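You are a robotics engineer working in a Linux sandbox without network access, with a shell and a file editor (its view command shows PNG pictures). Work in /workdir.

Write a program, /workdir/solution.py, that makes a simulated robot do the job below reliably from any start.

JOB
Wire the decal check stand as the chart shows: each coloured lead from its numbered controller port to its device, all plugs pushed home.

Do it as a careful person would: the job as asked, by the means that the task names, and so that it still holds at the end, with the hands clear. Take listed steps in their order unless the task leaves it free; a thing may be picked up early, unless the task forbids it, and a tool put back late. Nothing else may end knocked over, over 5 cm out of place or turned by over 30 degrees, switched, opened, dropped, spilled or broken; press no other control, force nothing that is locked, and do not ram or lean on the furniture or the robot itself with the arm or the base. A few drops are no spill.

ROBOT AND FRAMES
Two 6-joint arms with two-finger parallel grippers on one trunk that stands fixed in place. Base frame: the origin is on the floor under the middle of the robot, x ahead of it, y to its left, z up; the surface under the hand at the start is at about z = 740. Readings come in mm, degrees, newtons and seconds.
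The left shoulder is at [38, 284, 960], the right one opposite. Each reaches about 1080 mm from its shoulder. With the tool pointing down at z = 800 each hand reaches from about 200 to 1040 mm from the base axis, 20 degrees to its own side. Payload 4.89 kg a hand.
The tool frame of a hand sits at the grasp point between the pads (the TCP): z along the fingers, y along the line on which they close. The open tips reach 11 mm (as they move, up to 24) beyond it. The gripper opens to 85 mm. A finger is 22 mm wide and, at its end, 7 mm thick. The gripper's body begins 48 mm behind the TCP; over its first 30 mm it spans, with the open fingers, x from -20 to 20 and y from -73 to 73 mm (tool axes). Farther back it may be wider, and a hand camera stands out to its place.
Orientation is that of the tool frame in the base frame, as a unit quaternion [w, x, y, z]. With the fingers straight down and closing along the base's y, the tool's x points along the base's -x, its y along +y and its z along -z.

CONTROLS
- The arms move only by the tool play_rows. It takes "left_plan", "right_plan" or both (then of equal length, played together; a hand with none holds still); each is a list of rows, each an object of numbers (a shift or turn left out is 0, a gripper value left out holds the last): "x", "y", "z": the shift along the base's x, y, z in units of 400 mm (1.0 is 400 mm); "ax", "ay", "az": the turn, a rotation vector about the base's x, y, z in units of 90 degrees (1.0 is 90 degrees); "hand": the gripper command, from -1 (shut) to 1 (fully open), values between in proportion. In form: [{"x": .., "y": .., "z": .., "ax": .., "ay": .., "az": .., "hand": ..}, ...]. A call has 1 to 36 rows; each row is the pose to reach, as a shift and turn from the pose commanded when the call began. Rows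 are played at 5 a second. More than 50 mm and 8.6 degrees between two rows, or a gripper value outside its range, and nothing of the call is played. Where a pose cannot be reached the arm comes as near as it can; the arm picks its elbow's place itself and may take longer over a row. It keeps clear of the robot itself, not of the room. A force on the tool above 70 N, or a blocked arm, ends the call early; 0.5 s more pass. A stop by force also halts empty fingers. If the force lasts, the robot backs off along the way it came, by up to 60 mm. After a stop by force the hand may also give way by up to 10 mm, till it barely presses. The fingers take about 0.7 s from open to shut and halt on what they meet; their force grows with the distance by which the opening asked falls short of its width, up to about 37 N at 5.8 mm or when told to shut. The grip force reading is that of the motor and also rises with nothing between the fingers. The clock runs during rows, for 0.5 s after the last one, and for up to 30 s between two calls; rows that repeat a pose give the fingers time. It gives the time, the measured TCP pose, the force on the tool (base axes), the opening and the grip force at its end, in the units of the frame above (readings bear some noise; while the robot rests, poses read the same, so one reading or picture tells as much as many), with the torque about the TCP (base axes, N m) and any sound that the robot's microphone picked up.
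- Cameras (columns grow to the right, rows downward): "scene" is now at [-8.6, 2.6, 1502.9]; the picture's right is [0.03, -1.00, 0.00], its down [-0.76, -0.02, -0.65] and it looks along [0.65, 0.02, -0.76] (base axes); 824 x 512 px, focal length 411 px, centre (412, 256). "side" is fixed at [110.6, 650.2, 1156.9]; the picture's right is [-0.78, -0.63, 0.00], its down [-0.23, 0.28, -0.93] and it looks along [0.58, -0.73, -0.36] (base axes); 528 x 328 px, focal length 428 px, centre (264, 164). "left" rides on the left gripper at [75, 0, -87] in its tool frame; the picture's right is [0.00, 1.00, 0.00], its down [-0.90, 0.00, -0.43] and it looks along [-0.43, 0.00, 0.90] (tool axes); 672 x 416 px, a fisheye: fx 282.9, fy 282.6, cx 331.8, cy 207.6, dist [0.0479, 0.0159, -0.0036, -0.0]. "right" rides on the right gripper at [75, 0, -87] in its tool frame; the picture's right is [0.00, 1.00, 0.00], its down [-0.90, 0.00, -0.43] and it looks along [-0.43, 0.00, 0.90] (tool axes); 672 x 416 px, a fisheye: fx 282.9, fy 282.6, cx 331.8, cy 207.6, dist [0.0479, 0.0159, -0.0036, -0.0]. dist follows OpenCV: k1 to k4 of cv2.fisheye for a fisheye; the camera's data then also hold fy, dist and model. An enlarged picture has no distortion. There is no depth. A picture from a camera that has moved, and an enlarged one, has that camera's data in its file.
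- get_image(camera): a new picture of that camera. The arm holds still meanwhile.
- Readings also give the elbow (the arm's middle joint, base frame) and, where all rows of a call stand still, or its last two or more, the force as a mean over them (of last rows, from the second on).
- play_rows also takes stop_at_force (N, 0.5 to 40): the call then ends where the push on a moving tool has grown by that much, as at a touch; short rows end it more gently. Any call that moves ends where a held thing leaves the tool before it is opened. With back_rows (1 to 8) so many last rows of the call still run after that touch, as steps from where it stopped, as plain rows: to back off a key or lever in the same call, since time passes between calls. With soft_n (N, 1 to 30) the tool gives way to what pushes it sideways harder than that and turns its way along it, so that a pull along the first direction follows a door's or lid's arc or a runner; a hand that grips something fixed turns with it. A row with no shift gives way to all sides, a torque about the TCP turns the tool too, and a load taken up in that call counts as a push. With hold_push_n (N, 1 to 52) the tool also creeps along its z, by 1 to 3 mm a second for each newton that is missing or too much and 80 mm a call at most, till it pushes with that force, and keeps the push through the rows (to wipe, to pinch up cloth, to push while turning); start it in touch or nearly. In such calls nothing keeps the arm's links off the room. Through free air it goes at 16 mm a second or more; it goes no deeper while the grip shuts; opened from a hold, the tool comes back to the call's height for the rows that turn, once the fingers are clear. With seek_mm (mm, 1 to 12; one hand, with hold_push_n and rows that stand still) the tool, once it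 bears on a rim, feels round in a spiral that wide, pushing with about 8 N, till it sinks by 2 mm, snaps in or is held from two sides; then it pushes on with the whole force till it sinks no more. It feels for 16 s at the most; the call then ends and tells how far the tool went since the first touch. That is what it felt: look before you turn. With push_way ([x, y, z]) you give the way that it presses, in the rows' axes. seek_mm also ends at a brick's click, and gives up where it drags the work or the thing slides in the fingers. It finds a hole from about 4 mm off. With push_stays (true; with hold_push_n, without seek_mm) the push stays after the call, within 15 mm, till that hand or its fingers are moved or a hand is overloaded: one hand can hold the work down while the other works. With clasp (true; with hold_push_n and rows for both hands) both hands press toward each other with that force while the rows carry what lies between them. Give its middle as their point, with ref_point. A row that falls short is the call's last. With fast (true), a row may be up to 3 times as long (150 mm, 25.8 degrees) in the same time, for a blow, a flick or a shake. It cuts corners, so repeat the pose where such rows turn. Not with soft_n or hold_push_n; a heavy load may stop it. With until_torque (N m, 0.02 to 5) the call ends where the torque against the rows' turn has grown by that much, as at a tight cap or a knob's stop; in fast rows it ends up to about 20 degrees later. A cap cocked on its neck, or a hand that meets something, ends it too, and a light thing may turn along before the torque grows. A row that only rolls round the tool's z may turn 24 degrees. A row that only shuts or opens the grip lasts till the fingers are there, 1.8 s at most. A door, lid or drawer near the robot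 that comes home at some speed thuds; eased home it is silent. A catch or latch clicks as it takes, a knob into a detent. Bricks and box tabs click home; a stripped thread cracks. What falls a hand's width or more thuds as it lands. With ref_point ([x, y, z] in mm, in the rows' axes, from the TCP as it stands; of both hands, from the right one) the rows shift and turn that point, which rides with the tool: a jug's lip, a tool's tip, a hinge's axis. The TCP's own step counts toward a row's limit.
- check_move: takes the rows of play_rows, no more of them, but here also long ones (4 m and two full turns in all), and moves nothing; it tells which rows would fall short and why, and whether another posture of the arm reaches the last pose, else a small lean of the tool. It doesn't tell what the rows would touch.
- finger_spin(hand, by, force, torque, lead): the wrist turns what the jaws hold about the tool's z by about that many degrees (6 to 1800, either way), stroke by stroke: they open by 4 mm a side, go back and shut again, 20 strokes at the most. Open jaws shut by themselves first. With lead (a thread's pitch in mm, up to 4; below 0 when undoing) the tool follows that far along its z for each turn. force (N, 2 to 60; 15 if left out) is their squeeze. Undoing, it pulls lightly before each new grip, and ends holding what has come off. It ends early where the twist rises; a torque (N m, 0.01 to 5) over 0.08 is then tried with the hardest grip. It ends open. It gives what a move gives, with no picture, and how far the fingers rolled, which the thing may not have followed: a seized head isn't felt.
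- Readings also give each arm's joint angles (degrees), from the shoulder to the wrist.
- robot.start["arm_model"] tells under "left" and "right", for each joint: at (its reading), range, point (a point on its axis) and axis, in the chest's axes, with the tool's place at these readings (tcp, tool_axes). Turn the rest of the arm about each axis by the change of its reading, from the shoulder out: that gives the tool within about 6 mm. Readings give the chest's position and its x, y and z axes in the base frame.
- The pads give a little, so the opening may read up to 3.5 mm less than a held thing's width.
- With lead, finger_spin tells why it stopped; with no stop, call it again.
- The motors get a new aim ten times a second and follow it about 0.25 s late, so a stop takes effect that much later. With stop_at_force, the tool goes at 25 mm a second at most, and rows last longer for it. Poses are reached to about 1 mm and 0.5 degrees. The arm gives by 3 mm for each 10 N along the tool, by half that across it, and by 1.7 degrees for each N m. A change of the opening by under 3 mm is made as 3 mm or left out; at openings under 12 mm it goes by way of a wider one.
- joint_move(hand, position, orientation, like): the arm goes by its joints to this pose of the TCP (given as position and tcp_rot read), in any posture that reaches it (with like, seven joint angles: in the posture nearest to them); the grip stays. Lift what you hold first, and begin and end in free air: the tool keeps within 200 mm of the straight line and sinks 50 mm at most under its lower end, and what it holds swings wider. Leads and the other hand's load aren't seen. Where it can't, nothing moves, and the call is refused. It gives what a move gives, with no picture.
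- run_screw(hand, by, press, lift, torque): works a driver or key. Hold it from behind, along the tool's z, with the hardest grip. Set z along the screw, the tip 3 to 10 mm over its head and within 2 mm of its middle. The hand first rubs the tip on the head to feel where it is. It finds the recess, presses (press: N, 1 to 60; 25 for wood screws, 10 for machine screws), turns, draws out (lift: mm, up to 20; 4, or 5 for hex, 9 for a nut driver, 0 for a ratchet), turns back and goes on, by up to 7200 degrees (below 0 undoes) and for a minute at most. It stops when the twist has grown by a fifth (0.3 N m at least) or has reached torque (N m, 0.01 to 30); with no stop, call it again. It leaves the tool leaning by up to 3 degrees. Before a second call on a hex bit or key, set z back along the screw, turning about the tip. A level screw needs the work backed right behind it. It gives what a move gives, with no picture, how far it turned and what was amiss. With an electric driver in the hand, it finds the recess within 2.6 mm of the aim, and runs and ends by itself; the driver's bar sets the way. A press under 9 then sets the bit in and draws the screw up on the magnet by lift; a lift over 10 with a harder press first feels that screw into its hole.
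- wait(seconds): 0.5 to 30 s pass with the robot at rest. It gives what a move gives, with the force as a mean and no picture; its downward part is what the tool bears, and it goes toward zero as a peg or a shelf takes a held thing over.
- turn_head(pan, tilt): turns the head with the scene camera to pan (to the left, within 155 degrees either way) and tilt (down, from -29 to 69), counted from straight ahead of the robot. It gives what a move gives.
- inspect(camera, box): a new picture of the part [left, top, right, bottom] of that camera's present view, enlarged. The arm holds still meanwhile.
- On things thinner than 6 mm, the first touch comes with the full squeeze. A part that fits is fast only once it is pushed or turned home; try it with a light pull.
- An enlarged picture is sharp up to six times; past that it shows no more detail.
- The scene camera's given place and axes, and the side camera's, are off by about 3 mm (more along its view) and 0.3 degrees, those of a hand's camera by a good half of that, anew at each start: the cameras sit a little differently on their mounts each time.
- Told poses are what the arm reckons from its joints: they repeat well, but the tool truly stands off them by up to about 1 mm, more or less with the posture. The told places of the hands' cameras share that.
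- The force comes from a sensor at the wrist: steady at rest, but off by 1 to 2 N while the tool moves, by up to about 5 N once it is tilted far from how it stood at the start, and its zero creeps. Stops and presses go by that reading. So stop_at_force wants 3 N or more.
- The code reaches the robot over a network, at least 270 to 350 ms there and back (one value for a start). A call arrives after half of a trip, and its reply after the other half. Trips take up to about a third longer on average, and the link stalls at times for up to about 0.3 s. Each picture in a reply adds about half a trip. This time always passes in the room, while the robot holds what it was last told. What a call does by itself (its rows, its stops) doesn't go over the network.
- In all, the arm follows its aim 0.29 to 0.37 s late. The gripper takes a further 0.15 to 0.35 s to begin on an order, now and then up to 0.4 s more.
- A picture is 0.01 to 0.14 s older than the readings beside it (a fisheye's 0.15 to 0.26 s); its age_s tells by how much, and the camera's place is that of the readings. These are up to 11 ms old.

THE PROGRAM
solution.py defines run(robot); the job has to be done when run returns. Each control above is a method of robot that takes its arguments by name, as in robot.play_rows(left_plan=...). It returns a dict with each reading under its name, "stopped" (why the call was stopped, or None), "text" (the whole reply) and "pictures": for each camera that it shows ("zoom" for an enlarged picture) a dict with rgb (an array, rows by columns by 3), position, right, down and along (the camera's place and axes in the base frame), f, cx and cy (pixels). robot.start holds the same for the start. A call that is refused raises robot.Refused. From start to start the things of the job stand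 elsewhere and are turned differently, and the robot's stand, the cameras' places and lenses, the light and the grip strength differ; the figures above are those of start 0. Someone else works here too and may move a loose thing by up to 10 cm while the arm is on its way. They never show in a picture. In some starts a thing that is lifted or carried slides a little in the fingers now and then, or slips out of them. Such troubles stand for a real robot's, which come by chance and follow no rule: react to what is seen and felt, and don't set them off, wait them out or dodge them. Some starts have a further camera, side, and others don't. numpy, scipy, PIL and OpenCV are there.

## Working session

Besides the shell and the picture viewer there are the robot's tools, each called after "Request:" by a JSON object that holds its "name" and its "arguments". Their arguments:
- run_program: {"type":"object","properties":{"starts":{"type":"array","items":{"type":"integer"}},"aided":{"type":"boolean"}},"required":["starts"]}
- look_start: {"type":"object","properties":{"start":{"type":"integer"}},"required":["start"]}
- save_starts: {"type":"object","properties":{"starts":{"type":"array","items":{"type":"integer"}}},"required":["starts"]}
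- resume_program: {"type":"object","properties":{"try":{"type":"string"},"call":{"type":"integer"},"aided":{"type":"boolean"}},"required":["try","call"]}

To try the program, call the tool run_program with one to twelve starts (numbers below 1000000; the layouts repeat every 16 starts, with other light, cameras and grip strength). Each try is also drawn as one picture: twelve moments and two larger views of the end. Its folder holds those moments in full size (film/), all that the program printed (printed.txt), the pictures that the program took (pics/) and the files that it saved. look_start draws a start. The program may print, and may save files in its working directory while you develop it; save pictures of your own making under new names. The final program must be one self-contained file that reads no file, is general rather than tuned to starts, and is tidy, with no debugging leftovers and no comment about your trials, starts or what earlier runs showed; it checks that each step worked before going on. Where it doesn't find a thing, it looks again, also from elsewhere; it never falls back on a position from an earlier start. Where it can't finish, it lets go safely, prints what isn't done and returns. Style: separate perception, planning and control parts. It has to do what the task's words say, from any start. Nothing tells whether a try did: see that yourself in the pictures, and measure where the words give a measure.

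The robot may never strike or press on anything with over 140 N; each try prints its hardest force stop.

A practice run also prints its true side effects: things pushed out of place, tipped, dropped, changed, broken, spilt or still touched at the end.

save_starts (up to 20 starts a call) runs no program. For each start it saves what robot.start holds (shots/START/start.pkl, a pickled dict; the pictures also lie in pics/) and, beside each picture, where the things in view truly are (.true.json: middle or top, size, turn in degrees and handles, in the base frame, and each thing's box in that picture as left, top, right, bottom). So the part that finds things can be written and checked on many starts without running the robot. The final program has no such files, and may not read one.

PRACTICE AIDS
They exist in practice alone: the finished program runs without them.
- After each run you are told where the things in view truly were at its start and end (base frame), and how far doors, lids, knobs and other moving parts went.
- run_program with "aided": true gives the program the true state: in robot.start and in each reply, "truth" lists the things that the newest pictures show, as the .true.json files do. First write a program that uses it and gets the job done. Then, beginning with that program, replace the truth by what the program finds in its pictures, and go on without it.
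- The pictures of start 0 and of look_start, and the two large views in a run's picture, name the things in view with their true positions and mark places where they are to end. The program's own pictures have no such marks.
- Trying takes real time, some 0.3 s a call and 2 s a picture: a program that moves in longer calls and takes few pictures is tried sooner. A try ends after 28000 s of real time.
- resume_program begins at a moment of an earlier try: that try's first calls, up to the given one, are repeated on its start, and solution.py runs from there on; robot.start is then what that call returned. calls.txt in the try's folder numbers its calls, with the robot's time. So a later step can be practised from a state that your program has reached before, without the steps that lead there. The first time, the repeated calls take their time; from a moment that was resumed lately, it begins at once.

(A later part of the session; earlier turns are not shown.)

View /workdir/v/scenes0.png

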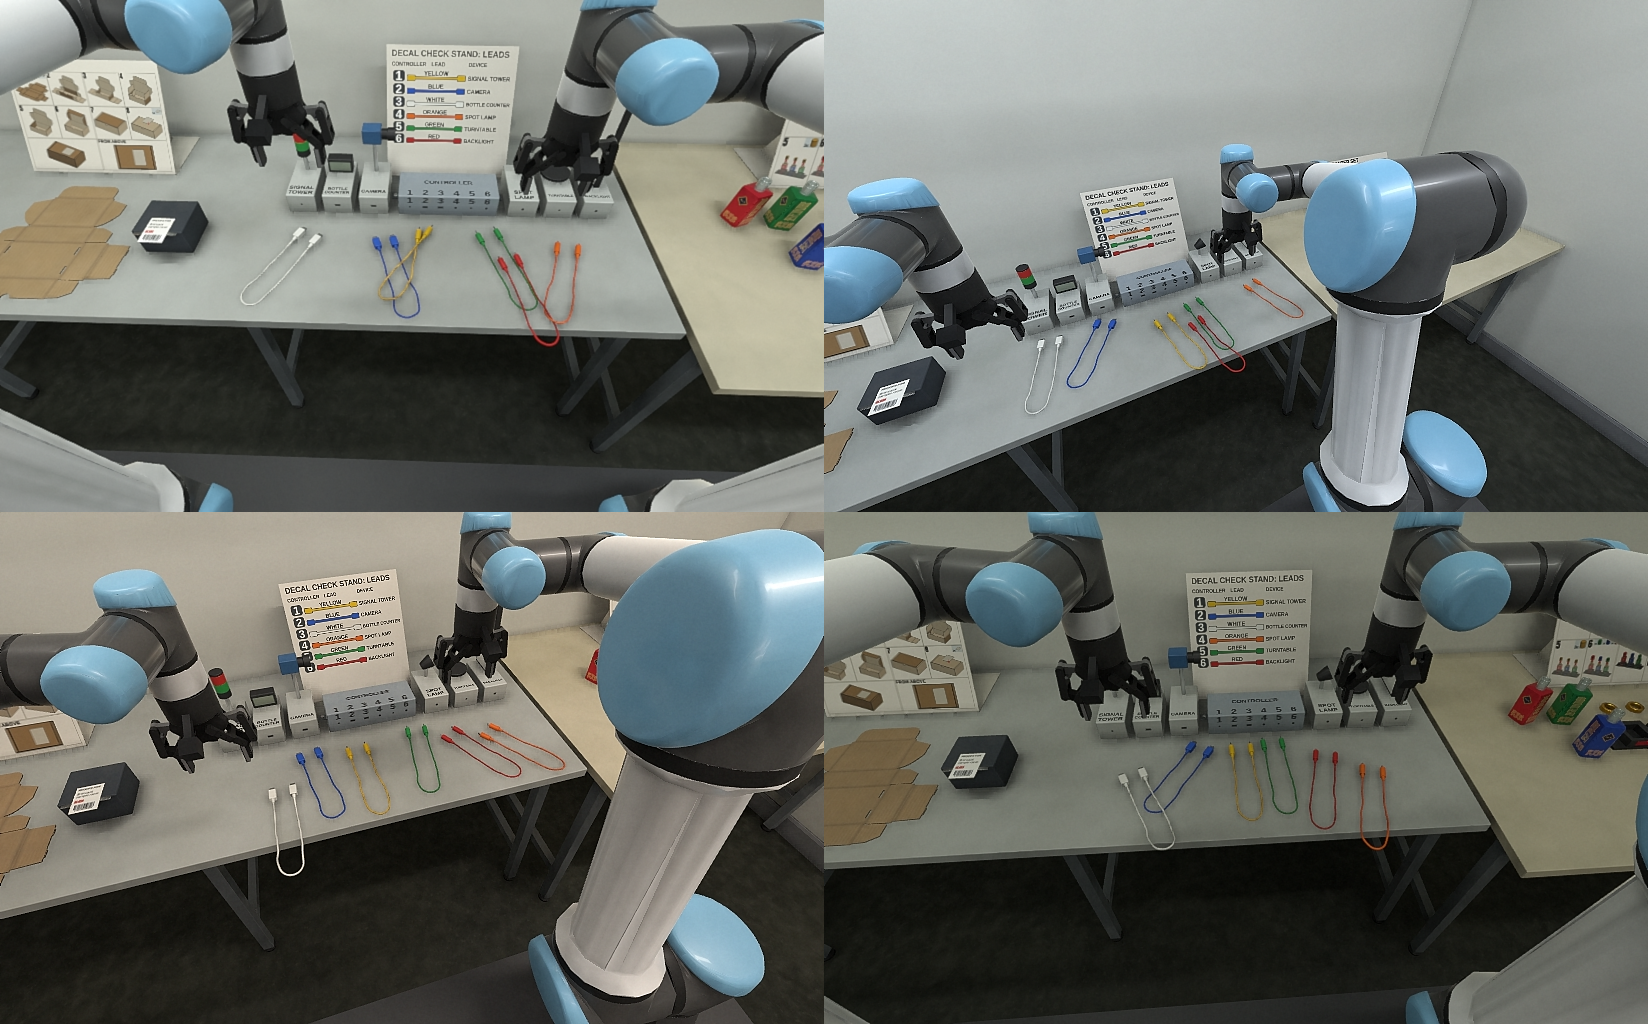

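View /workdir/v/scenes1.png

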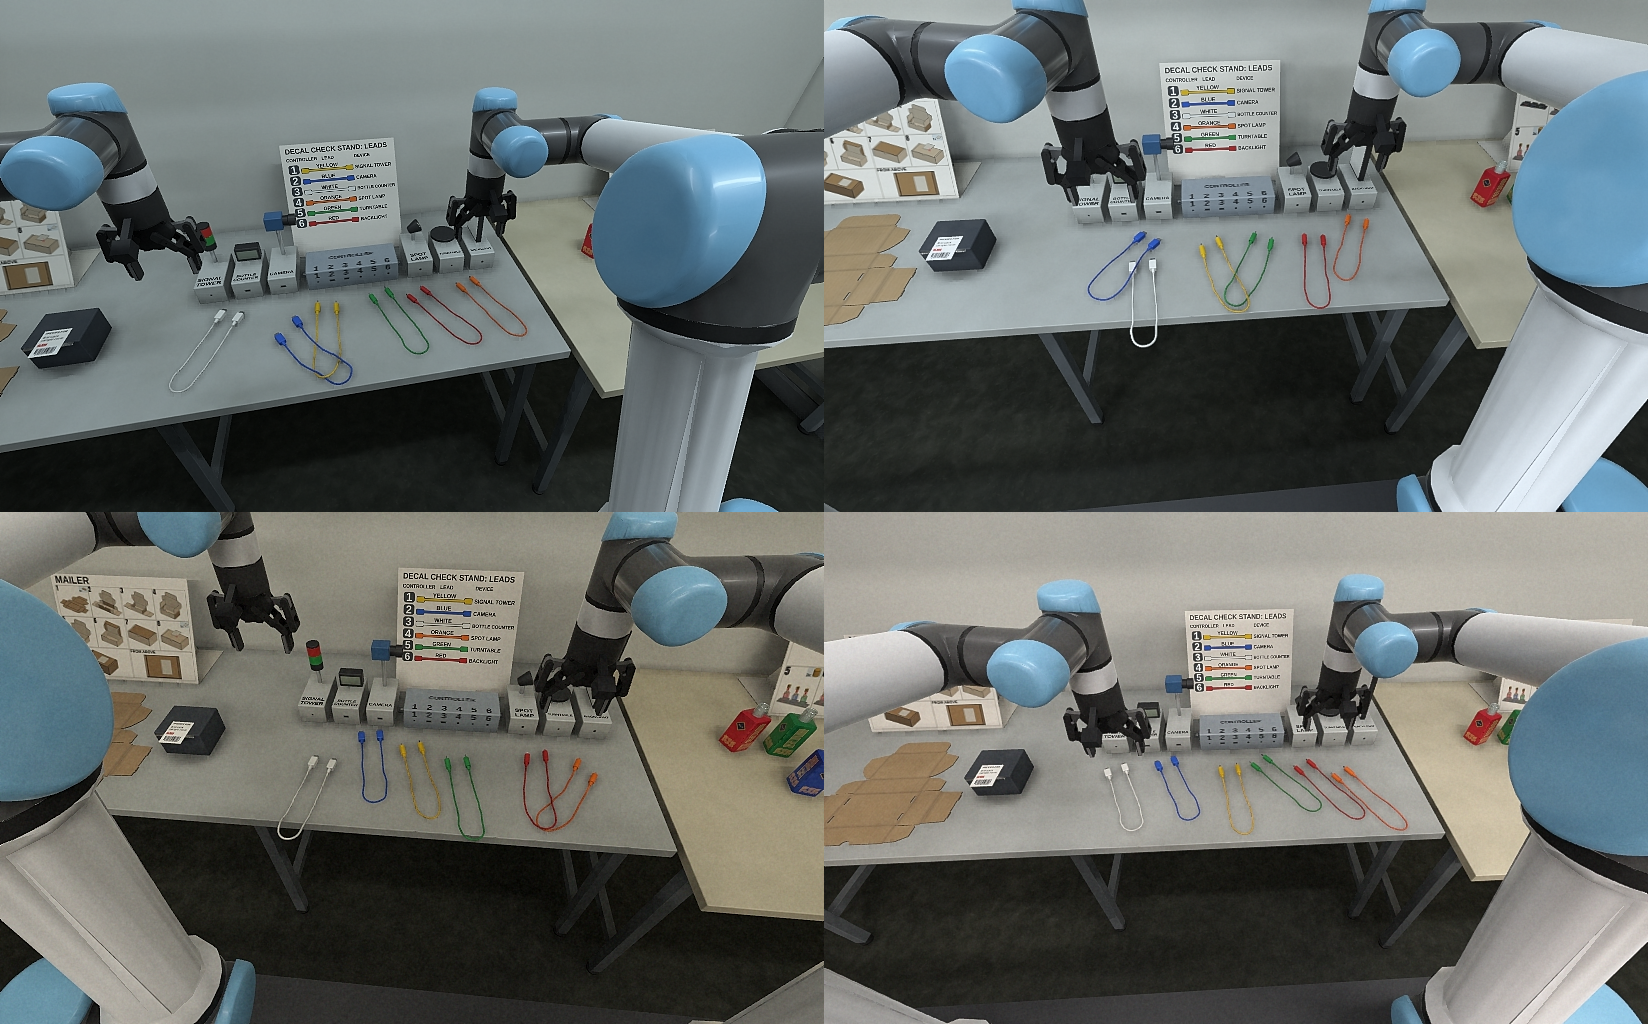

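View /workdir/v/scenes2.png

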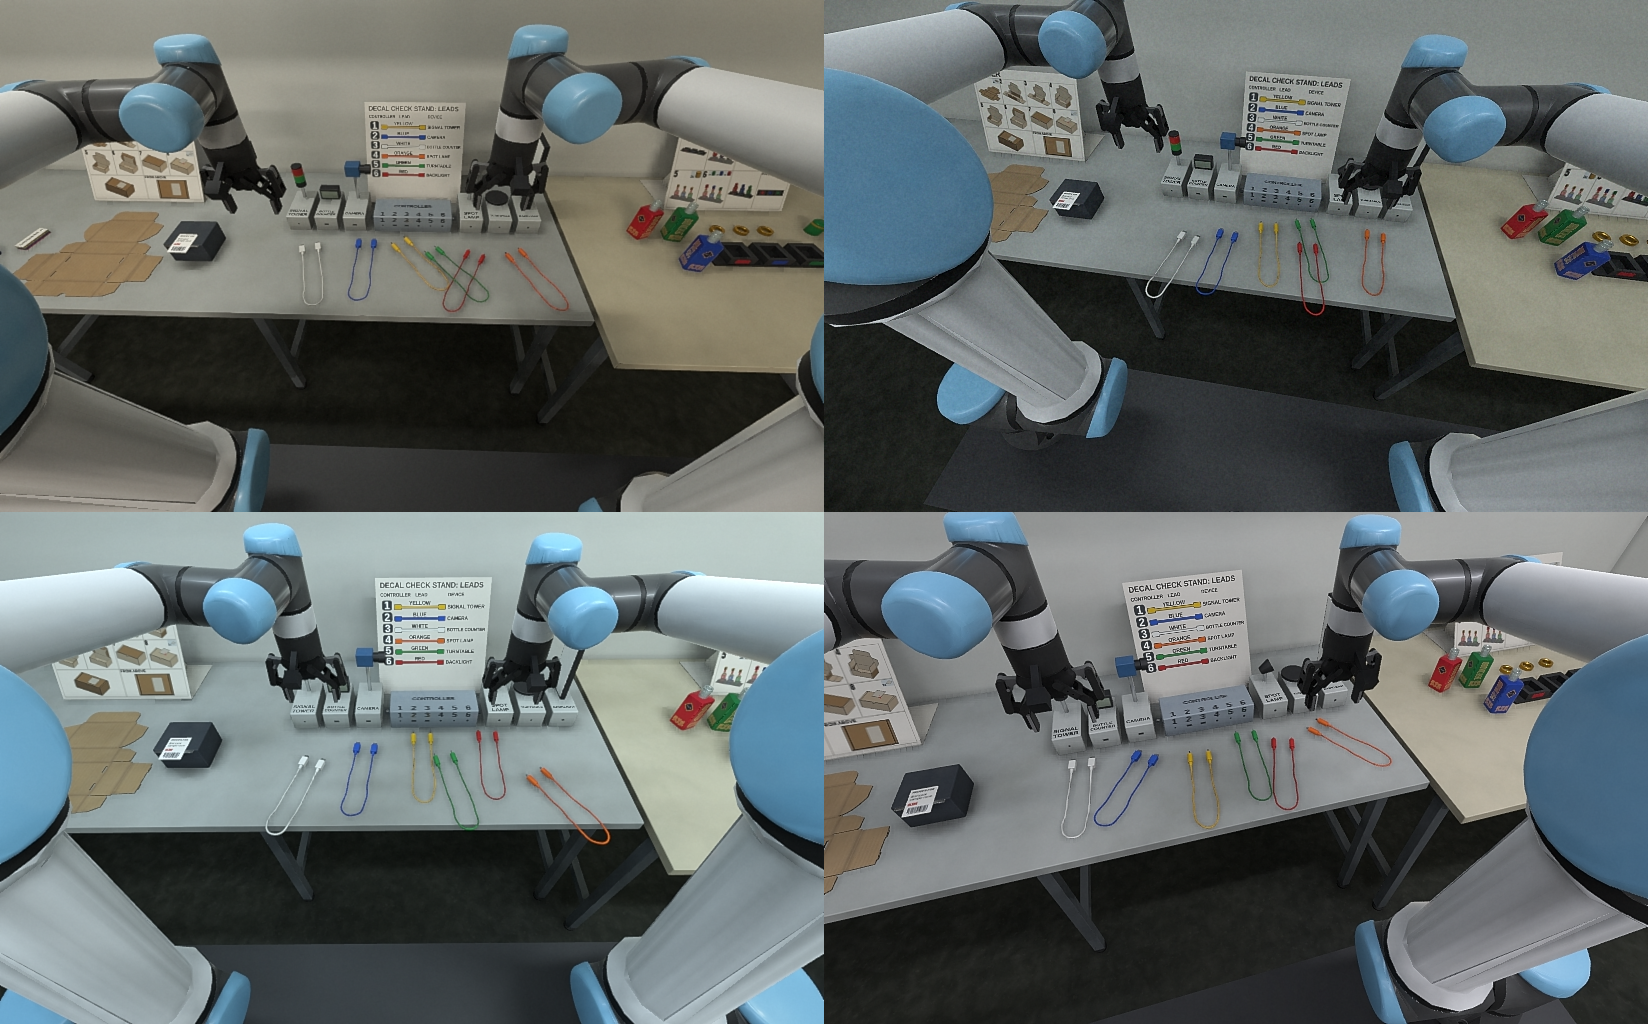

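View /workdir/v/scenes3.png

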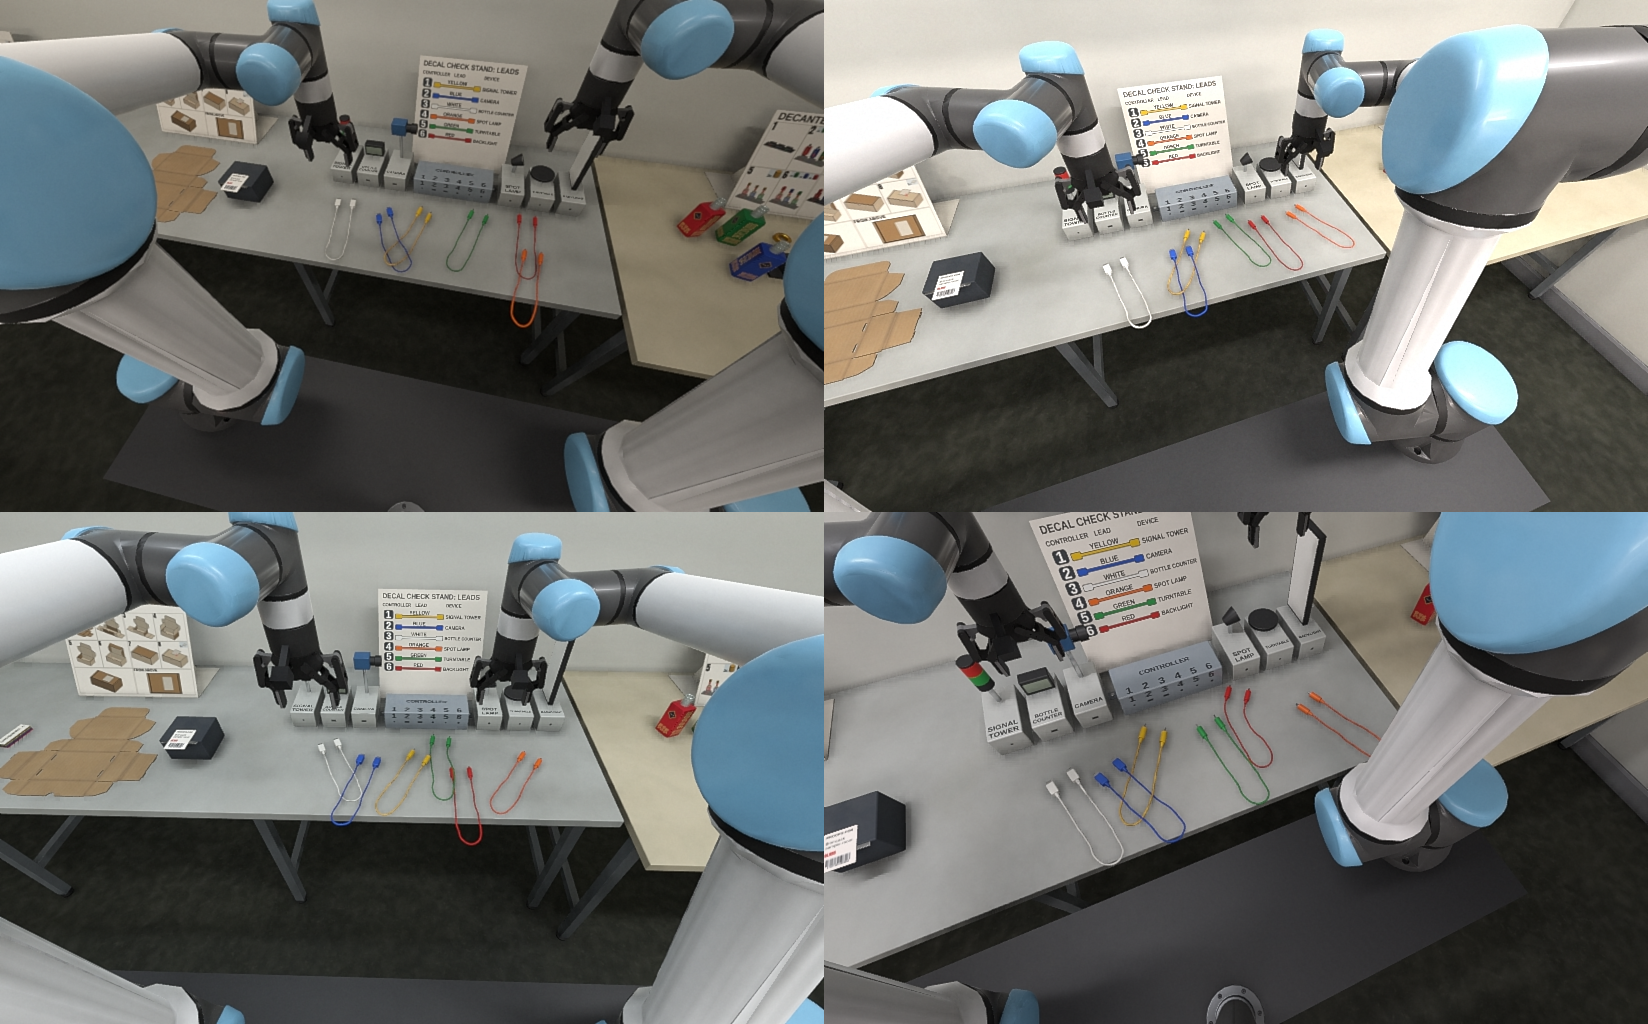

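```bash
cd /workdir; python3 -c "
import pickle,json,numpy as np
for s in range(16):
    d=pickle.load(open(f'shots/{s}/start.pkl','rb'))
    print(s,d['left_position'],d['right_position'],d['left_tcp_rot'],d['head pan, tilt'],d['chest position'],list(d['pictures']))
    p=d['pictures']
    print('   scene',p['scene']['position'],p['scene']['f'],'L',p['left']['f'],p['left']['dist'],'side',p['side']['position'] if 'side' in p else None)
    th={}
    for c in p:
        for t in json.load(open(f'shots/{s}/pics/000_{c}.true.json'))['things']:
            th[(t['name'],tuple(t['centre']))]=t
    print('   ',[(t['name'][:3],[int(a) for a in t['centre']],t.get('yaw'),t.get('tilt')) for k,t in sorted(th.items()) if 'lead' not in t['name']])
print(set(k[0] for k in th))
"
```

```text
0 [519.7, 209.1, 1111.2] [516.9, -216.4, 1068.3] [0.0, -0.001, 1.0, 0.0] [1.9, 49.5] [-0.1, 0.1, 960.1] ['scene', 'right', 'left', 'side']
   scene [  -8.6    2.6 1502.9] 411.1 L 282.9 [ 0.0479  0.0159 -0.0036 -0.    ] side [ 110.6  650.2 1156.9]
    [('blu', [672, 107, 747], -70.0, 90), ('blu', [679, 65, 747], -72.0, 90), ('gre', [700, -150, 747], -70.0, 90), ('gre', [716, -197, 747], -71.0, 90), ('ora', [665, -388, 747], -107.0, 90), ('ora', [672, -339, 747], -105.0, 90), ('whi', [677, 264, 747], -116.0, 90), ('whi', [699, 309, 747], -116.0, 90), ('yel', [706, 6, 748], 84.0, 93), ('yel', [718, -19, 747], 62.0, 90)]
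1 [525.5, 194.5, 1068.9] [647.6, -358.6, 1014.2] [0.0, 0.0, 1.0, 0.0] [-25.6, 35.2] [0.1, 0.1, 960.2] ['scene', 'right', 'left', 'side']
   scene [  -6.7  -38.  1523.5] 320.0 L 282.9 [ 0.0479  0.0159 -0.0036 -0.    ] side [ 225.2  530.2 1194.9]
    [('blu', [815, 9, 747], -118.0, 90), ('blu', [838, 53, 747], -118.0, 90), ('gre', [785, -236, 747], -80.0, 90), ('gre', [796, -285, 747], -77.0, 90), ('ora', [783, -472, 747], -70.0, 90), ('ora', [800, -520, 747], -70.0, 90), ('whi', [814, 165, 747], -99.0, 90), ('whi', [823, 215, 747], -99.0, 90), ('yel', [752, -125, 747], -77.0, 90), ('yel', [764, -174, 747], -77.0, 90)]
2 [538.0, 157.3, 1025.0] [629.0, -333.4, 1039.1] [0.0, 0.0, 1.0, 0.0] [-16.6, 47.0] [0.0, 0.0, 959.9] ['scene', 'right', 'left', 'side']
   scene [  -9.7  -22.8 1506.3] 396.6 L 282.9 [ 0.0479  0.0159 -0.0036 -0.    ] side [ 587.1 -304.6 1808.1]
    [('blu', [795, 51, 747], -80.0, 90), ('blu', [804, 2, 747], -80.0, 90), ('gre', [809, -305, 747], -97.0, 90), ('gre', [816, -255, 747], -97.0, 90), ('ora', [733, -460, 747], -54.0, 90), ('ora', [762, -501, 747], -54.0, 90), ('whi', [687, 130, 747], -89.0, 90), ('whi', [688, 80, 747], -89.0, 90), ('yel', [781, -77, 747], -86.0, 90), ('yel', [784, -128, 747], -86.0, 90)]
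3 [538.5, 155.0, 1072.8] [552.0, -284.0, 1068.5] [0.0, 0.0, 1.0, 0.0] [-3.7, 47.2] [-0.0, -0.1, 959.9] ['scene', 'right', 'left', 'side']
   scene [  -6.7   -5.1 1506. ] 414.1 L 282.9 [ 0.0479  0.0159 -0.0036 -0.    ] side [ 327.4  642.3 1251.5]
    [('blu', [761, 13, 747], -120.0, 90), ('blu', [782, 59, 747], -119.0, 90), ('gre', [781, -134, 747], -88.0, 90), ('gre', [783, -184, 747], -88.0, 90), ('ora', [659, -419, 747], -105.0, 90), ('ora', [672, -371, 747], -105.0, 90), ('whi', [677, 221, 747], -65.0, 90), ('whi', [695, 175, 747], -68.0, 88), ('yel', [765, -49, 747], -88.0, 90), ('yel', [767, -99, 747], -88.0, 90)]
4 [599.6, 295.1, 1080.2] [681.7, -299.2, 1022.5] [0.0, 0.0, 1.0, 0.0] [-11.0, 37.6] [0.2, -0.1, 960.2] ['scene', 'right', 'left', 'side']
   scene [-1.1000e+00 -1.6500e+01  1.5198e+03] 402.6 L 282.9 [ 0.0479  0.0159 -0.0036 -0.    ] side [ 521.9  777.3 1288.5]
    [('blu', [710, 176, 747], -60.0, 90), ('blu', [762, 137, 747], -64.0, 90), ('gre', [812, -66, 747], -70.0, 90), ('gre', [829, -113, 747], -70.0, 90), ('ora', [809, -319, 747], -68.0, 90), ('ora', [828, -366, 747], -68.0, 90), ('whi', [805, 291, 747], -111.0, 90), ('whi', [823, 338, 747], -111.0, 90), ('yel', [796, 35, 747], -90.0, 90), ('yel', [806, 86, 747], -92.0, 90)]
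5 [538.1, 157.1, 1094.1] [643.6, -301.4, 1058.0] [0.0, 0.0, 1.0, 0.0] [-4.8, 46.0] [-0.0, -0.1, 960.1] ['scene', 'right', 'left', 'side']
   scene [  -5.7   -6.8 1507.6] 412.8 L 282.9 [ 0.0479  0.0159 -0.0036 -0.    ] side [  92.8  535.6 1074.3]
    [('blu', [781, 136, 747], -127.0, 90), ('blu', [811, 176, 747], -127.0, 90), ('gre', [759, -172, 747], -106.0, 90), ('gre', [785, -128, 747], -115.0, 90), ('ora', [815, -448, 747], -115.0, 90), ('ora', [836, -403, 747], -115.0, 90), ('whi', [699, 184, 747], -85.0, 90), ('whi', [704, 134, 747], -85.0, 90), ('yel', [747, 8, 747], -83.0, 90), ('yel', [775, -37, 747], -76.0, 90)]
6 [631.5, 341.6, 1109.0] [565.8, -216.7, 1058.7] [0.0, 0.0, 1.0, 0.0] [5.0, 47.6] [0.0, 0.0, 960.1] ['scene', 'right', 'left', 'side']
   scene [  -7.2    6.8 1505.3] 403.9 L 282.9 [ 0.0479  0.0159 -0.0036 -0.    ] side [ 306.5  777.8 1096.9]
    [('blu', [780, 219, 747], -78.0, 90), ('blu', [790, 170, 747], -78.0, 90), ('gre', [703, -18, 747], -79.0, 90), ('gre', [712, -66, 747], -79.0, 90), ('ora', [682, -377, 747], -119.0, 90), ('ora', [729, -347, 747], -115.0, 90), ('whi', [670, 278, 747], -97.0, 90), ('whi', [677, 327, 747], -97.0, 90), ('yel', [741, 102, 747], -73.0, 90), ('yel', [755, 54, 747], -73.0, 90)]
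7 [524.3, 198.7, 1036.4] [612.2, -242.1, 1010.4] [0.0, 0.0, 1.0, 0.0] [-3.0, 45.6] [0.2, 0.1, 959.9] ['scene', 'right', 'left', 'side']
   scene [  -5.3   -4.2 1508.1] 359.5 L 282.9 [ 0.0479  0.0159 -0.0036 -0.    ] side [ 427.   667.2 1418.5]
    [('blu', [767, 183, 747], -68.0, 90), ('blu', [786, 136, 747], -68.0, 90), ('gre', [751, -105, 747], -53.0, 90), ('gre', [781, -145, 747], -53.0, 90), ('ora', [692, -337, 747], -60.0, 90), ('ora', [717, -380, 747], -60.0, 90), ('whi', [743, 327, 747], -68.0, 90), ('whi', [762, 280, 747], -68.0, 90), ('yel', [736, -3, 747], -82.0, 90), ('yel', [743, -53, 747], -82.0, 90)]
8 [526.9, 345.8, 1081.6] [537.1, -156.7, 1092.3] [0.0, 0.0, 1.0, 0.0] [1.8, 46.6] [0.1, -0.0, 959.9] ['scene', 'right', 'left', 'side']
   scene [  -6.     2.5 1506.8] 330.9 L 282.9 [ 0.0479  0.0159 -0.0036 -0.    ] side [ 113.7  688.7 1146.7]
    [('blu', [767, 155, 747], -89.0, 90), ('blu', [767, 205, 747], -89.0, 90), ('gre', [719, -27, 747], -52.0, 90), ('gre', [743, -60, 747], -50.0, 90), ('ora', [717, -279, 747], -64.0, 90), ('ora', [739, -324, 747], -64.0, 90), ('whi', [734, 382, 747], -74.0, 90), ('whi', [748, 334, 747], -74.0, 90), ('yel', [754, 83, 747], -52.0, 90), ('yel', [784, 43, 747], -53.0, 90)]
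9 [579.0, 328.5, 1088.4] [525.7, -196.0, 1041.8] [0.0, 0.001, 1.0, 0.0] [9.0, 52.6] [-0.0, -0.1, 959.9] ['scene', 'right', 'left', 'side']
   scene [ -12.4   11.6 1498.6] 308.5 L 282.9 [ 0.0479  0.0159 -0.0036 -0.    ] side [ 528.5  859.7 1082.3]
    [('blu', [626, 115, 747], -98.0, 90), ('blu', [632, 164, 747], -98.0, 90), ('gre', [716, -84, 747], -74.0, 90), ('gre', [727, -134, 747], -75.0, 90), ('ora', [698, -357, 747], -98.0, 90), ('ora', [705, -307, 747], -98.0, 90), ('whi', [590, 236, 747], -104.0, 90), ('whi', [602, 284, 747], -104.0, 90), ('yel', [683, 36, 747], -84.0, 90), ('yel', [688, -14, 747], -84.0, 90)]
10 [578.0, 198.2, 1029.0] [588.6, -221.9, 1012.3] [0.0, 0.0, 1.0, 0.0] [-0.1, 50.3] [-0.1, -0.0, 960.1] ['scene', 'right', 'left', 'side']
   scene [-9.3000e+00 -2.0000e-01  1.5017e+03] 358.7 L 282.9 [ 0.0479  0.0159 -0.0036 -0.    ] side [  93.9  628.4 1091.6]
    [('blu', [691, 105, 747], -95.0, 90), ('blu', [695, 154, 747], -95.0, 90), ('gre', [647, -72, 747], -77.0, 90), ('gre', [658, -121, 747], -77.0, 90), ('ora', [573, -323, 747], -59.0, 90), ('ora', [599, -366, 747], -59.0, 90), ('whi', [632, 250, 747], -105.0, 90), ('whi', [645, 298, 747], -105.0, 90), ('yel', [735, -59, 747], -90.0, 90), ('yel', [735, -9, 747], -90.0, 90)]
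11 [546.5, 125.3, 1079.8] [520.0, -353.0, 1044.0] [0.0, 0.0, 1.0, 0.0] [-15.0, 47.2] [0.2, -0.2, 960.1] ['scene', 'right', 'left', 'side']
   scene [  -9.1  -20.5 1505.9] 393.9 L 282.9 [ 0.0479  0.0159 -0.0036 -0.    ] side [ 524.1 -190.7 1819.2]
    [('blu', [746, 7, 747], -123.0, 90), ('blu', [773, 49, 747], -123.0, 90), ('gre', [771, -284, 747], -94.0, 90), ('gre', [775, -234, 747], -94.0, 90), ('ora', [744, -452, 747], -55.0, 90), ('ora', [773, -493, 747], -55.0, 90), ('whi', [777, 164, 747], -95.0, 90), ('whi', [781, 214, 747], -95.0, 90), ('yel', [724, -141, 747], -96.0, 90), ('yel', [729, -91, 747], -96.0, 90)]
12 [549.0, 316.8, 1034.6] [606.8, -213.2, 1100.3] [0.0, 0.0, 1.0, 0.0] [11.5, 54.2] [-0.0, 0.1, 959.8] ['scene', 'right', 'left', 'side']
   scene [ -14.5   14.5 1496.6] 312.0 L 282.9 [ 0.0479  0.0159 -0.0036 -0.    ] side [ 250.3  795.6 1200. ]
    [('blu', [637, 243, 747], -71.0, 90), ('blu', [674, 216, 747], -64.0, 90), ('gre', [707, -94, 747], -104.0, 90), ('gre', [719, -45, 747], -104.0, 90), ('ora', [584, -263, 747], -98.0, 90), ('ora', [587, -215, 747], -99.0, 88), ('whi', [677, 395, 747], -81.0, 90), ('whi', [685, 346, 747], -81.0, 90), ('yel', [678, 89, 747], -100.0, 90), ('yel', [698, 122, 747], -101.0, 90)]
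13 [556.3, 67.4, 1048.0] [633.7, -406.5, 1005.6] [0.0, 0.0, 1.0, -0.001] [-17.4, 49.1] [0.1, -0.0, 960.0] ['scene', 'right', 'left', 'side']
   scene [ -11.7  -23.3 1503.4] 336.4 L 282.9 [ 0.0479  0.0159 -0.0036 -0.    ] side [ 496.9  660.4 1220.7]
    [('blu', [676, -97, 747], -87.0, 89), ('blu', [677, -47, 747], -90.0, 90), ('gre', [765, -209, 747], -71.0, 90), ('gre', [781, -256, 747], -71.0, 90), ('ora', [732, -456, 747], -62.0, 90), ('ora', [756, -501, 747], -62.0, 90), ('whi', [677, 143, 747], -76.0, 90), ('whi', [689, 95, 747], -76.0, 90), ('yel', [725, -149, 747], -117.0, 90), ('yel', [748, -104, 747], -117.0, 90)]
14 [523.4, 200.2, 1110.1] [636.6, -172.3, 1041.3] [0.0, 0.0, 1.0, 0.0] [1.4, 46.5] [0.0, 0.2, 959.8] ['scene', 'right', 'left', 'side']
   scene [  -6.     1.9 1506.8] 367.3 L 282.9 [ 0.0479  0.0159 -0.0036 -0.    ] side [ 213.8  657.2 1210.2]
    [('blu', [727, 122, 747], -102.0, 90), ('blu', [737, 171, 747], -102.0, 89), ('gre', [821, -89, 747], -99.0, 90), ('gre', [828, -39, 747], -99.0, 90), ('ora', [736, -340, 747], -123.0, 90), ('ora', [764, -298, 747], -123.0, 90), ('whi', [779, 290, 747], -65.0, 90), ('whi', [803, 246, 747], -63.0, 90), ('yel', [743, -21, 747], -115.0, 90), ('yel', [764, 25, 747], -115.0, 90)]
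15 [547.9, 117.6, 1004.3] [570.5, -358.7, 1105.8] [-0.001, 0.0, 1.0, 0.0] [-23.0, 61.4] [0.3, -0.0, 959.9] ['scene', 'right', 'left', 'side']
   scene [ -26.1  -25.3 1487.9] 372.7 L 282.9 [ 0.0479  0.0159 -0.0036 -0.    ] side [ 133.   612.7 1356.5]
    [('blu', [430, 102, 747], -65.0, 89), ('blu', [452, 57, 747], -65.0, 90), ('gre', [465, -146, 747], -81.0, 90), ('gre', [473, -195, 747], -81.0, 90), ('ora', [430, -402, 747], -65.0, 90), ('ora', [451, -448, 747], -65.0, 90), ('whi', [449, 206, 747], -73.0, 90), ('whi', [463, 158, 747], -73.0, 90), ('yel', [486, -58, 747], -118.0, 90), ('yel', [516, -16, 747], -120.0, 90)]
{'orange plug', 'green plug', 'yellow plug', 'green lead', 'white lead', 'yellow lead', 'orange lead', 'blue lead', 'red lead', 'white plug', 'blue plug'}
```

```bash
cd /workdir; cat > base.py <<'EOF'
import numpy as np, cv2
from scipy.spatial.transform import Rotation as Rot

def quat_rot(q):
    return Rot.from_quat([q[1], q[2], q[3], q[0]])

DOWN = Rot.from_quat([0, 1, 0, 0])

def tool_rot(yaw=0, pitch=0):
    """pitch>0: fingers point forward-down"""
    return Rot.from_euler('z', yaw, degrees=True) * Rot.from_euler('y', -pitch, degrees=True) * DOWN

class Arms:
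    def __init__(s, robot):
        s.r = robot; s.last = robot.start
    def pose(s, h):
        return np.array(s.last[h + '_position'], float), quat_rot(s.last[h + '_tcp_rot'])
    def move(s, h, p, R=None, hand=None, step=40, astep=8, **kw):
        while True:
            p0, R0 = s.pose(h)
            R1 = R0 if R is None else R
            d = np.array(p, float) - p0
            rv = (R1 * R0.inv()).as_rotvec(degrees=True)
            n = int(max(1, np.ceil(np.linalg.norm(d) / step), np.ceil(np.linalg.norm(rv) / astep)))
            rows = []
            for i in range(1, min(n, 35) + 1):
                a = d * i / n / 400; b = rv * i / n / 90
                row = dict(x=a[0], y=a[1], z=a[2], ax=b[0], ay=b[1], az=b[2])
                if hand is not None: row['hand'] = hand
                rows.append({k: float(v) for k, v in row.items()})
            rows.append(rows[-1])
            s.last = s.r.play_rows(**{h + '_plan': rows}, **kw)
            if n <= 35 or s.last['stopped']: return s.last
EOF
cat > ex.py <<'EOF'
def run(robot):
    A = Arms(robot)
    r = A.move('left', [450, 450, 1100]); print(r['text']); print(r.keys(), list(r.get('pictures',{})))
    A.move('right', [450, -480, 1100])
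    r = robot.get_image(camera='scene'); print(r['text'])
    r = robot.inspect(camera='scene', box=[270, 30, 630, 230]); print(r['text'])
    print({k:(v if k!='rgb' else v.shape) for k,v in r['pictures']['zoom'].items()})
    robot.inspect(camera='scene', box=[385, 155, 515, 230])
    robot.inspect(camera='scene', box=[275, 130, 405, 230])
    robot.inspect(camera='scene', box=[495, 130, 625, 230])
    A.move('left', [680, 100, 900], tool_rot(0, 0))
    robot.get_image(camera='left')
    A.move('left', [700, 0, 830], tool_rot(0, 30))
    r=robot.get_image(camera='left')
    r=robot.inspect(camera='left', box=[200,150,470,350])
    print({k:(v if k!='rgb' else v.shape) for k,v in r['pictures']['zoom'].items()})
    A.move('left', [700, -50, 800], tool_rot(0, 0))
    r=robot.get_image(camera='left')
    r=robot.inspect(camera='left', box=[200,200,470,400])
    A.move('left', [700, 40, 800], tool_rot(0, 0))
    r=robot.get_image(camera='left')
    r=robot.inspect(camera='left', box=[200,150,470,350])
    A.move('left', [690, 280, 800], tool_rot(0, 0), hand=-0.5)
    r=robot.get_image(camera='left')
    r=robot.inspect(camera='left', box=[200,150,470,350])
    r=robot.get_image(camera='side')
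EOF
cat base.py ex.py > solution.py
```

```text
(no output)
```

Request:
{"name": "run_program", "arguments": {"starts": [0], "aided": true}}

```text
start 0: the program ran to its end; ended at 24 s after 22 calls; force stops 0; side effects: none; picture: runs/002_start0/film.png
truly, at the start (base frame, mm): yellow lead middle [592.0, 38.0, 747.0]; yellow plug middle [706.0, 6.0, 748.0], turned 84.0 degrees; yellow plug middle [718.0, -19.0, 747.0], turned 62.0 degrees; white lead middle [573.0, 343.0, 743.0]; white plug middle [699.0, 309.0, 747.0], turned -116.0 degrees; white plug middle [677.0, 264.0, 747.0], turned -116.0 degrees; blue lead middle [554.0, 45.0, 743.0]; blue plug middle [672.0, 107.0, 747.0], turned -70.0 degrees; blue plug middle [679.0, 65.0, 747.0], turned -72.0 degrees; orange lead middle [546.0, -325.0, 744.0]; orange plug middle [672.0, -339.0, 747.0], turned -105.0 degrees; orange plug middle [665.0, -388.0, 747.0], turned -107.0 degrees; green lead middle [584.0, -217.0, 743.0]; green plug middle [700.0, -150.0, 747.0], turned -70.0 degrees; green plug middle [716.0, -197.0, 747.0], turned -71.0 degrees; red lead middle [499.0, -252.0, 744.0]
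truly, at the end (base frame, mm): yellow lead middle [592.0, 38.0, 747.0]; yellow plug middle [706.0, 6.0, 748.0], turned 84.0 degrees; yellow plug middle [718.0, -19.0, 747.0], turned 62.0 degrees; white lead middle [573.0, 343.0, 743.0]; white plug middle [699.0, 309.0, 747.0], turned -116.0 degrees; white plug middle [677.0, 264.0, 747.0], turned -116.0 degrees; blue lead middle [554.0, 45.0, 743.0]; blue plug middle [672.0, 107.0, 747.0], turned -70.0 degrees; blue plug middle [679.0, 65.0, 747.0], turned -72.0 degrees; orange lead middle [546.0, -325.0, 744.0]; orange plug middle [672.0, -339.0, 747.0], turned -105.0 degrees; orange plug middle [665.0, -388.0, 747.0], turned -107.0 degrees; green lead middle [584.0, -217.0, 743.0]; green plug middle [700.0, -150.0, 747.0], turned -70.0 degrees; green plug middle [716.0, -197.0, 747.0], turned -71.0 degrees; red lead middle [499.0, -252.0, 744.0]
time: 2.4
left_position: [449.8, 450.1, 1100.3]
left_tcp_rot: [0.0, -0.001, 1.0, -0.001]
left_contact_force: [0.4, -0.1, -0.5]
left_torque: [0.04, 0.06, -0.01]
left_gripper_width: 85.1
left_grasp_force: 0.2
left_joint angles: [-24.5, -16.9, 0.0, 110.4, 93.5, 89.9, -24.4]
left_elbow: [-50.1, 361.9, 1367.1]
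right_position: [516.9, -216.4, 1068.3]
right_tcp_rot: [0.0, 0.0, 1.0, 0.0]
right_contact_force: [-0.1, 0.1, 0.3]
right_torque: [-0.02, -0.01, 0.0]
right_gripper_width: 85.1
right_grasp_force: 0.0
right_joint angles: [8.5, -0.4, 0.0, 101.4, 101.1, 90.0, 8.5]
right_elbow: [55.9, -414.1, 1385.0]
left joints allow a turn about the tool's z of: [150.0, -200.0]
chest position: [-0.1, 0.1, 960.1]
chest axes: [[1.0, 0.0001, 0.0], [-0.0001, 1.0, 0.0], [0.0, 0.0, 1.0]]
head pan, tilt: [1.9, 49.5]
dict_keys(['stopped', 'text', 'time', 'left_position', 'left_tcp_rot', 'left_contact_force', 'left_torque', 'left_gripper_width', 'left_grasp_force', 'left_joint angles', 'left_elbow', 'right_position', 'right_tcp_rot', 'right_contact_force', 'right_torque', 'right_gripper_width', 'right_grasp_force', 'right_joint angles', 'right_elbow', "left joints allow a turn about the tool's z of", 'chest position', 'chest axes', 'head pan, tilt', 'truth', 'pictures']) []
taken
2.29 times; it has an f, cx and cy of its own
{'position': array([  -8.6,    2.6, 1502.9]), 'right': array([ 0.0326, -0.9995,  0.    ]), 'down': array([-0.7599, -0.0248, -0.6496]), 'along': array([ 0.6492,  0.0212, -0.7603]), 'f': 940.9, 'cx': 325.0, 'cy': 544.4, 'age_s': 0.13, 'rgb': (512, 824, 3)}
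{'position': array([589.6,   1.2, 868.3]), 'right': array([-3.e-04,  1.e+00, -9.e-04]), 'down': array([0.5667, 0.0009, 0.8239]), 'along': array([ 8.239e-01, -2.000e-04, -5.667e-01]), 'f': 607.7, 'cx': 326.8, 'cy': 225.2, 'age_s': 0.227, 'rgb': (672, 672, 3)}
```

```bash
cd /workdir; ls runs/002_start0 runs/002_start0/pics; cat runs/002_start0/calls.txt
```

```text
runs/002_start0:
calls.txt
film
film.png
pics
printed.txt
solution.py

runs/002_start0/pics:
000_left.json
000_left.png
000_right.json
000_right.png
000_scene.json
000_scene.png
000_side.json
000_side.png
003_scene.json
003_scene.png
004_zoom.json
004_zoom.png
005_zoom.json
005_zoom.png
006_zoom.json
006_zoom.png
007_zoom.json
007_zoom.png
010_left.json
010_left.png
012_left.json
012_left.png
013_zoom.json
013_zoom.png
016_left.json
016_left.png
017_zoom.json
017_zoom.png
019_left.json
019_left.png
020_zoom.json
020_zoom.png
023_left.json
023_left.png
024_zoom.json
024_zoom.png
025_side.json
025_side.png
1 2.4 s play_rows
2 5.0 s play_rows
3 5.3 s get_image
4 5.8 s inspect
5 6.3 s inspect
6 6.7 s inspect
7 7.2 s inspect
8 11.0 s play_rows
9 11.3 s get_image
10 13.4 s play_rows
11 13.8 s get_image
12 14.2 s inspect
13 16.3 s play_rows
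14 16.6 s get_image
15 17.1 s inspect
16 19.0 s play_rows
17 19.3 s get_image
18 19.8 s inspect
19 22.3 s play_rows
20 22.7 s get_image
21 23.1 s inspect
22 23.6 s get_image
```

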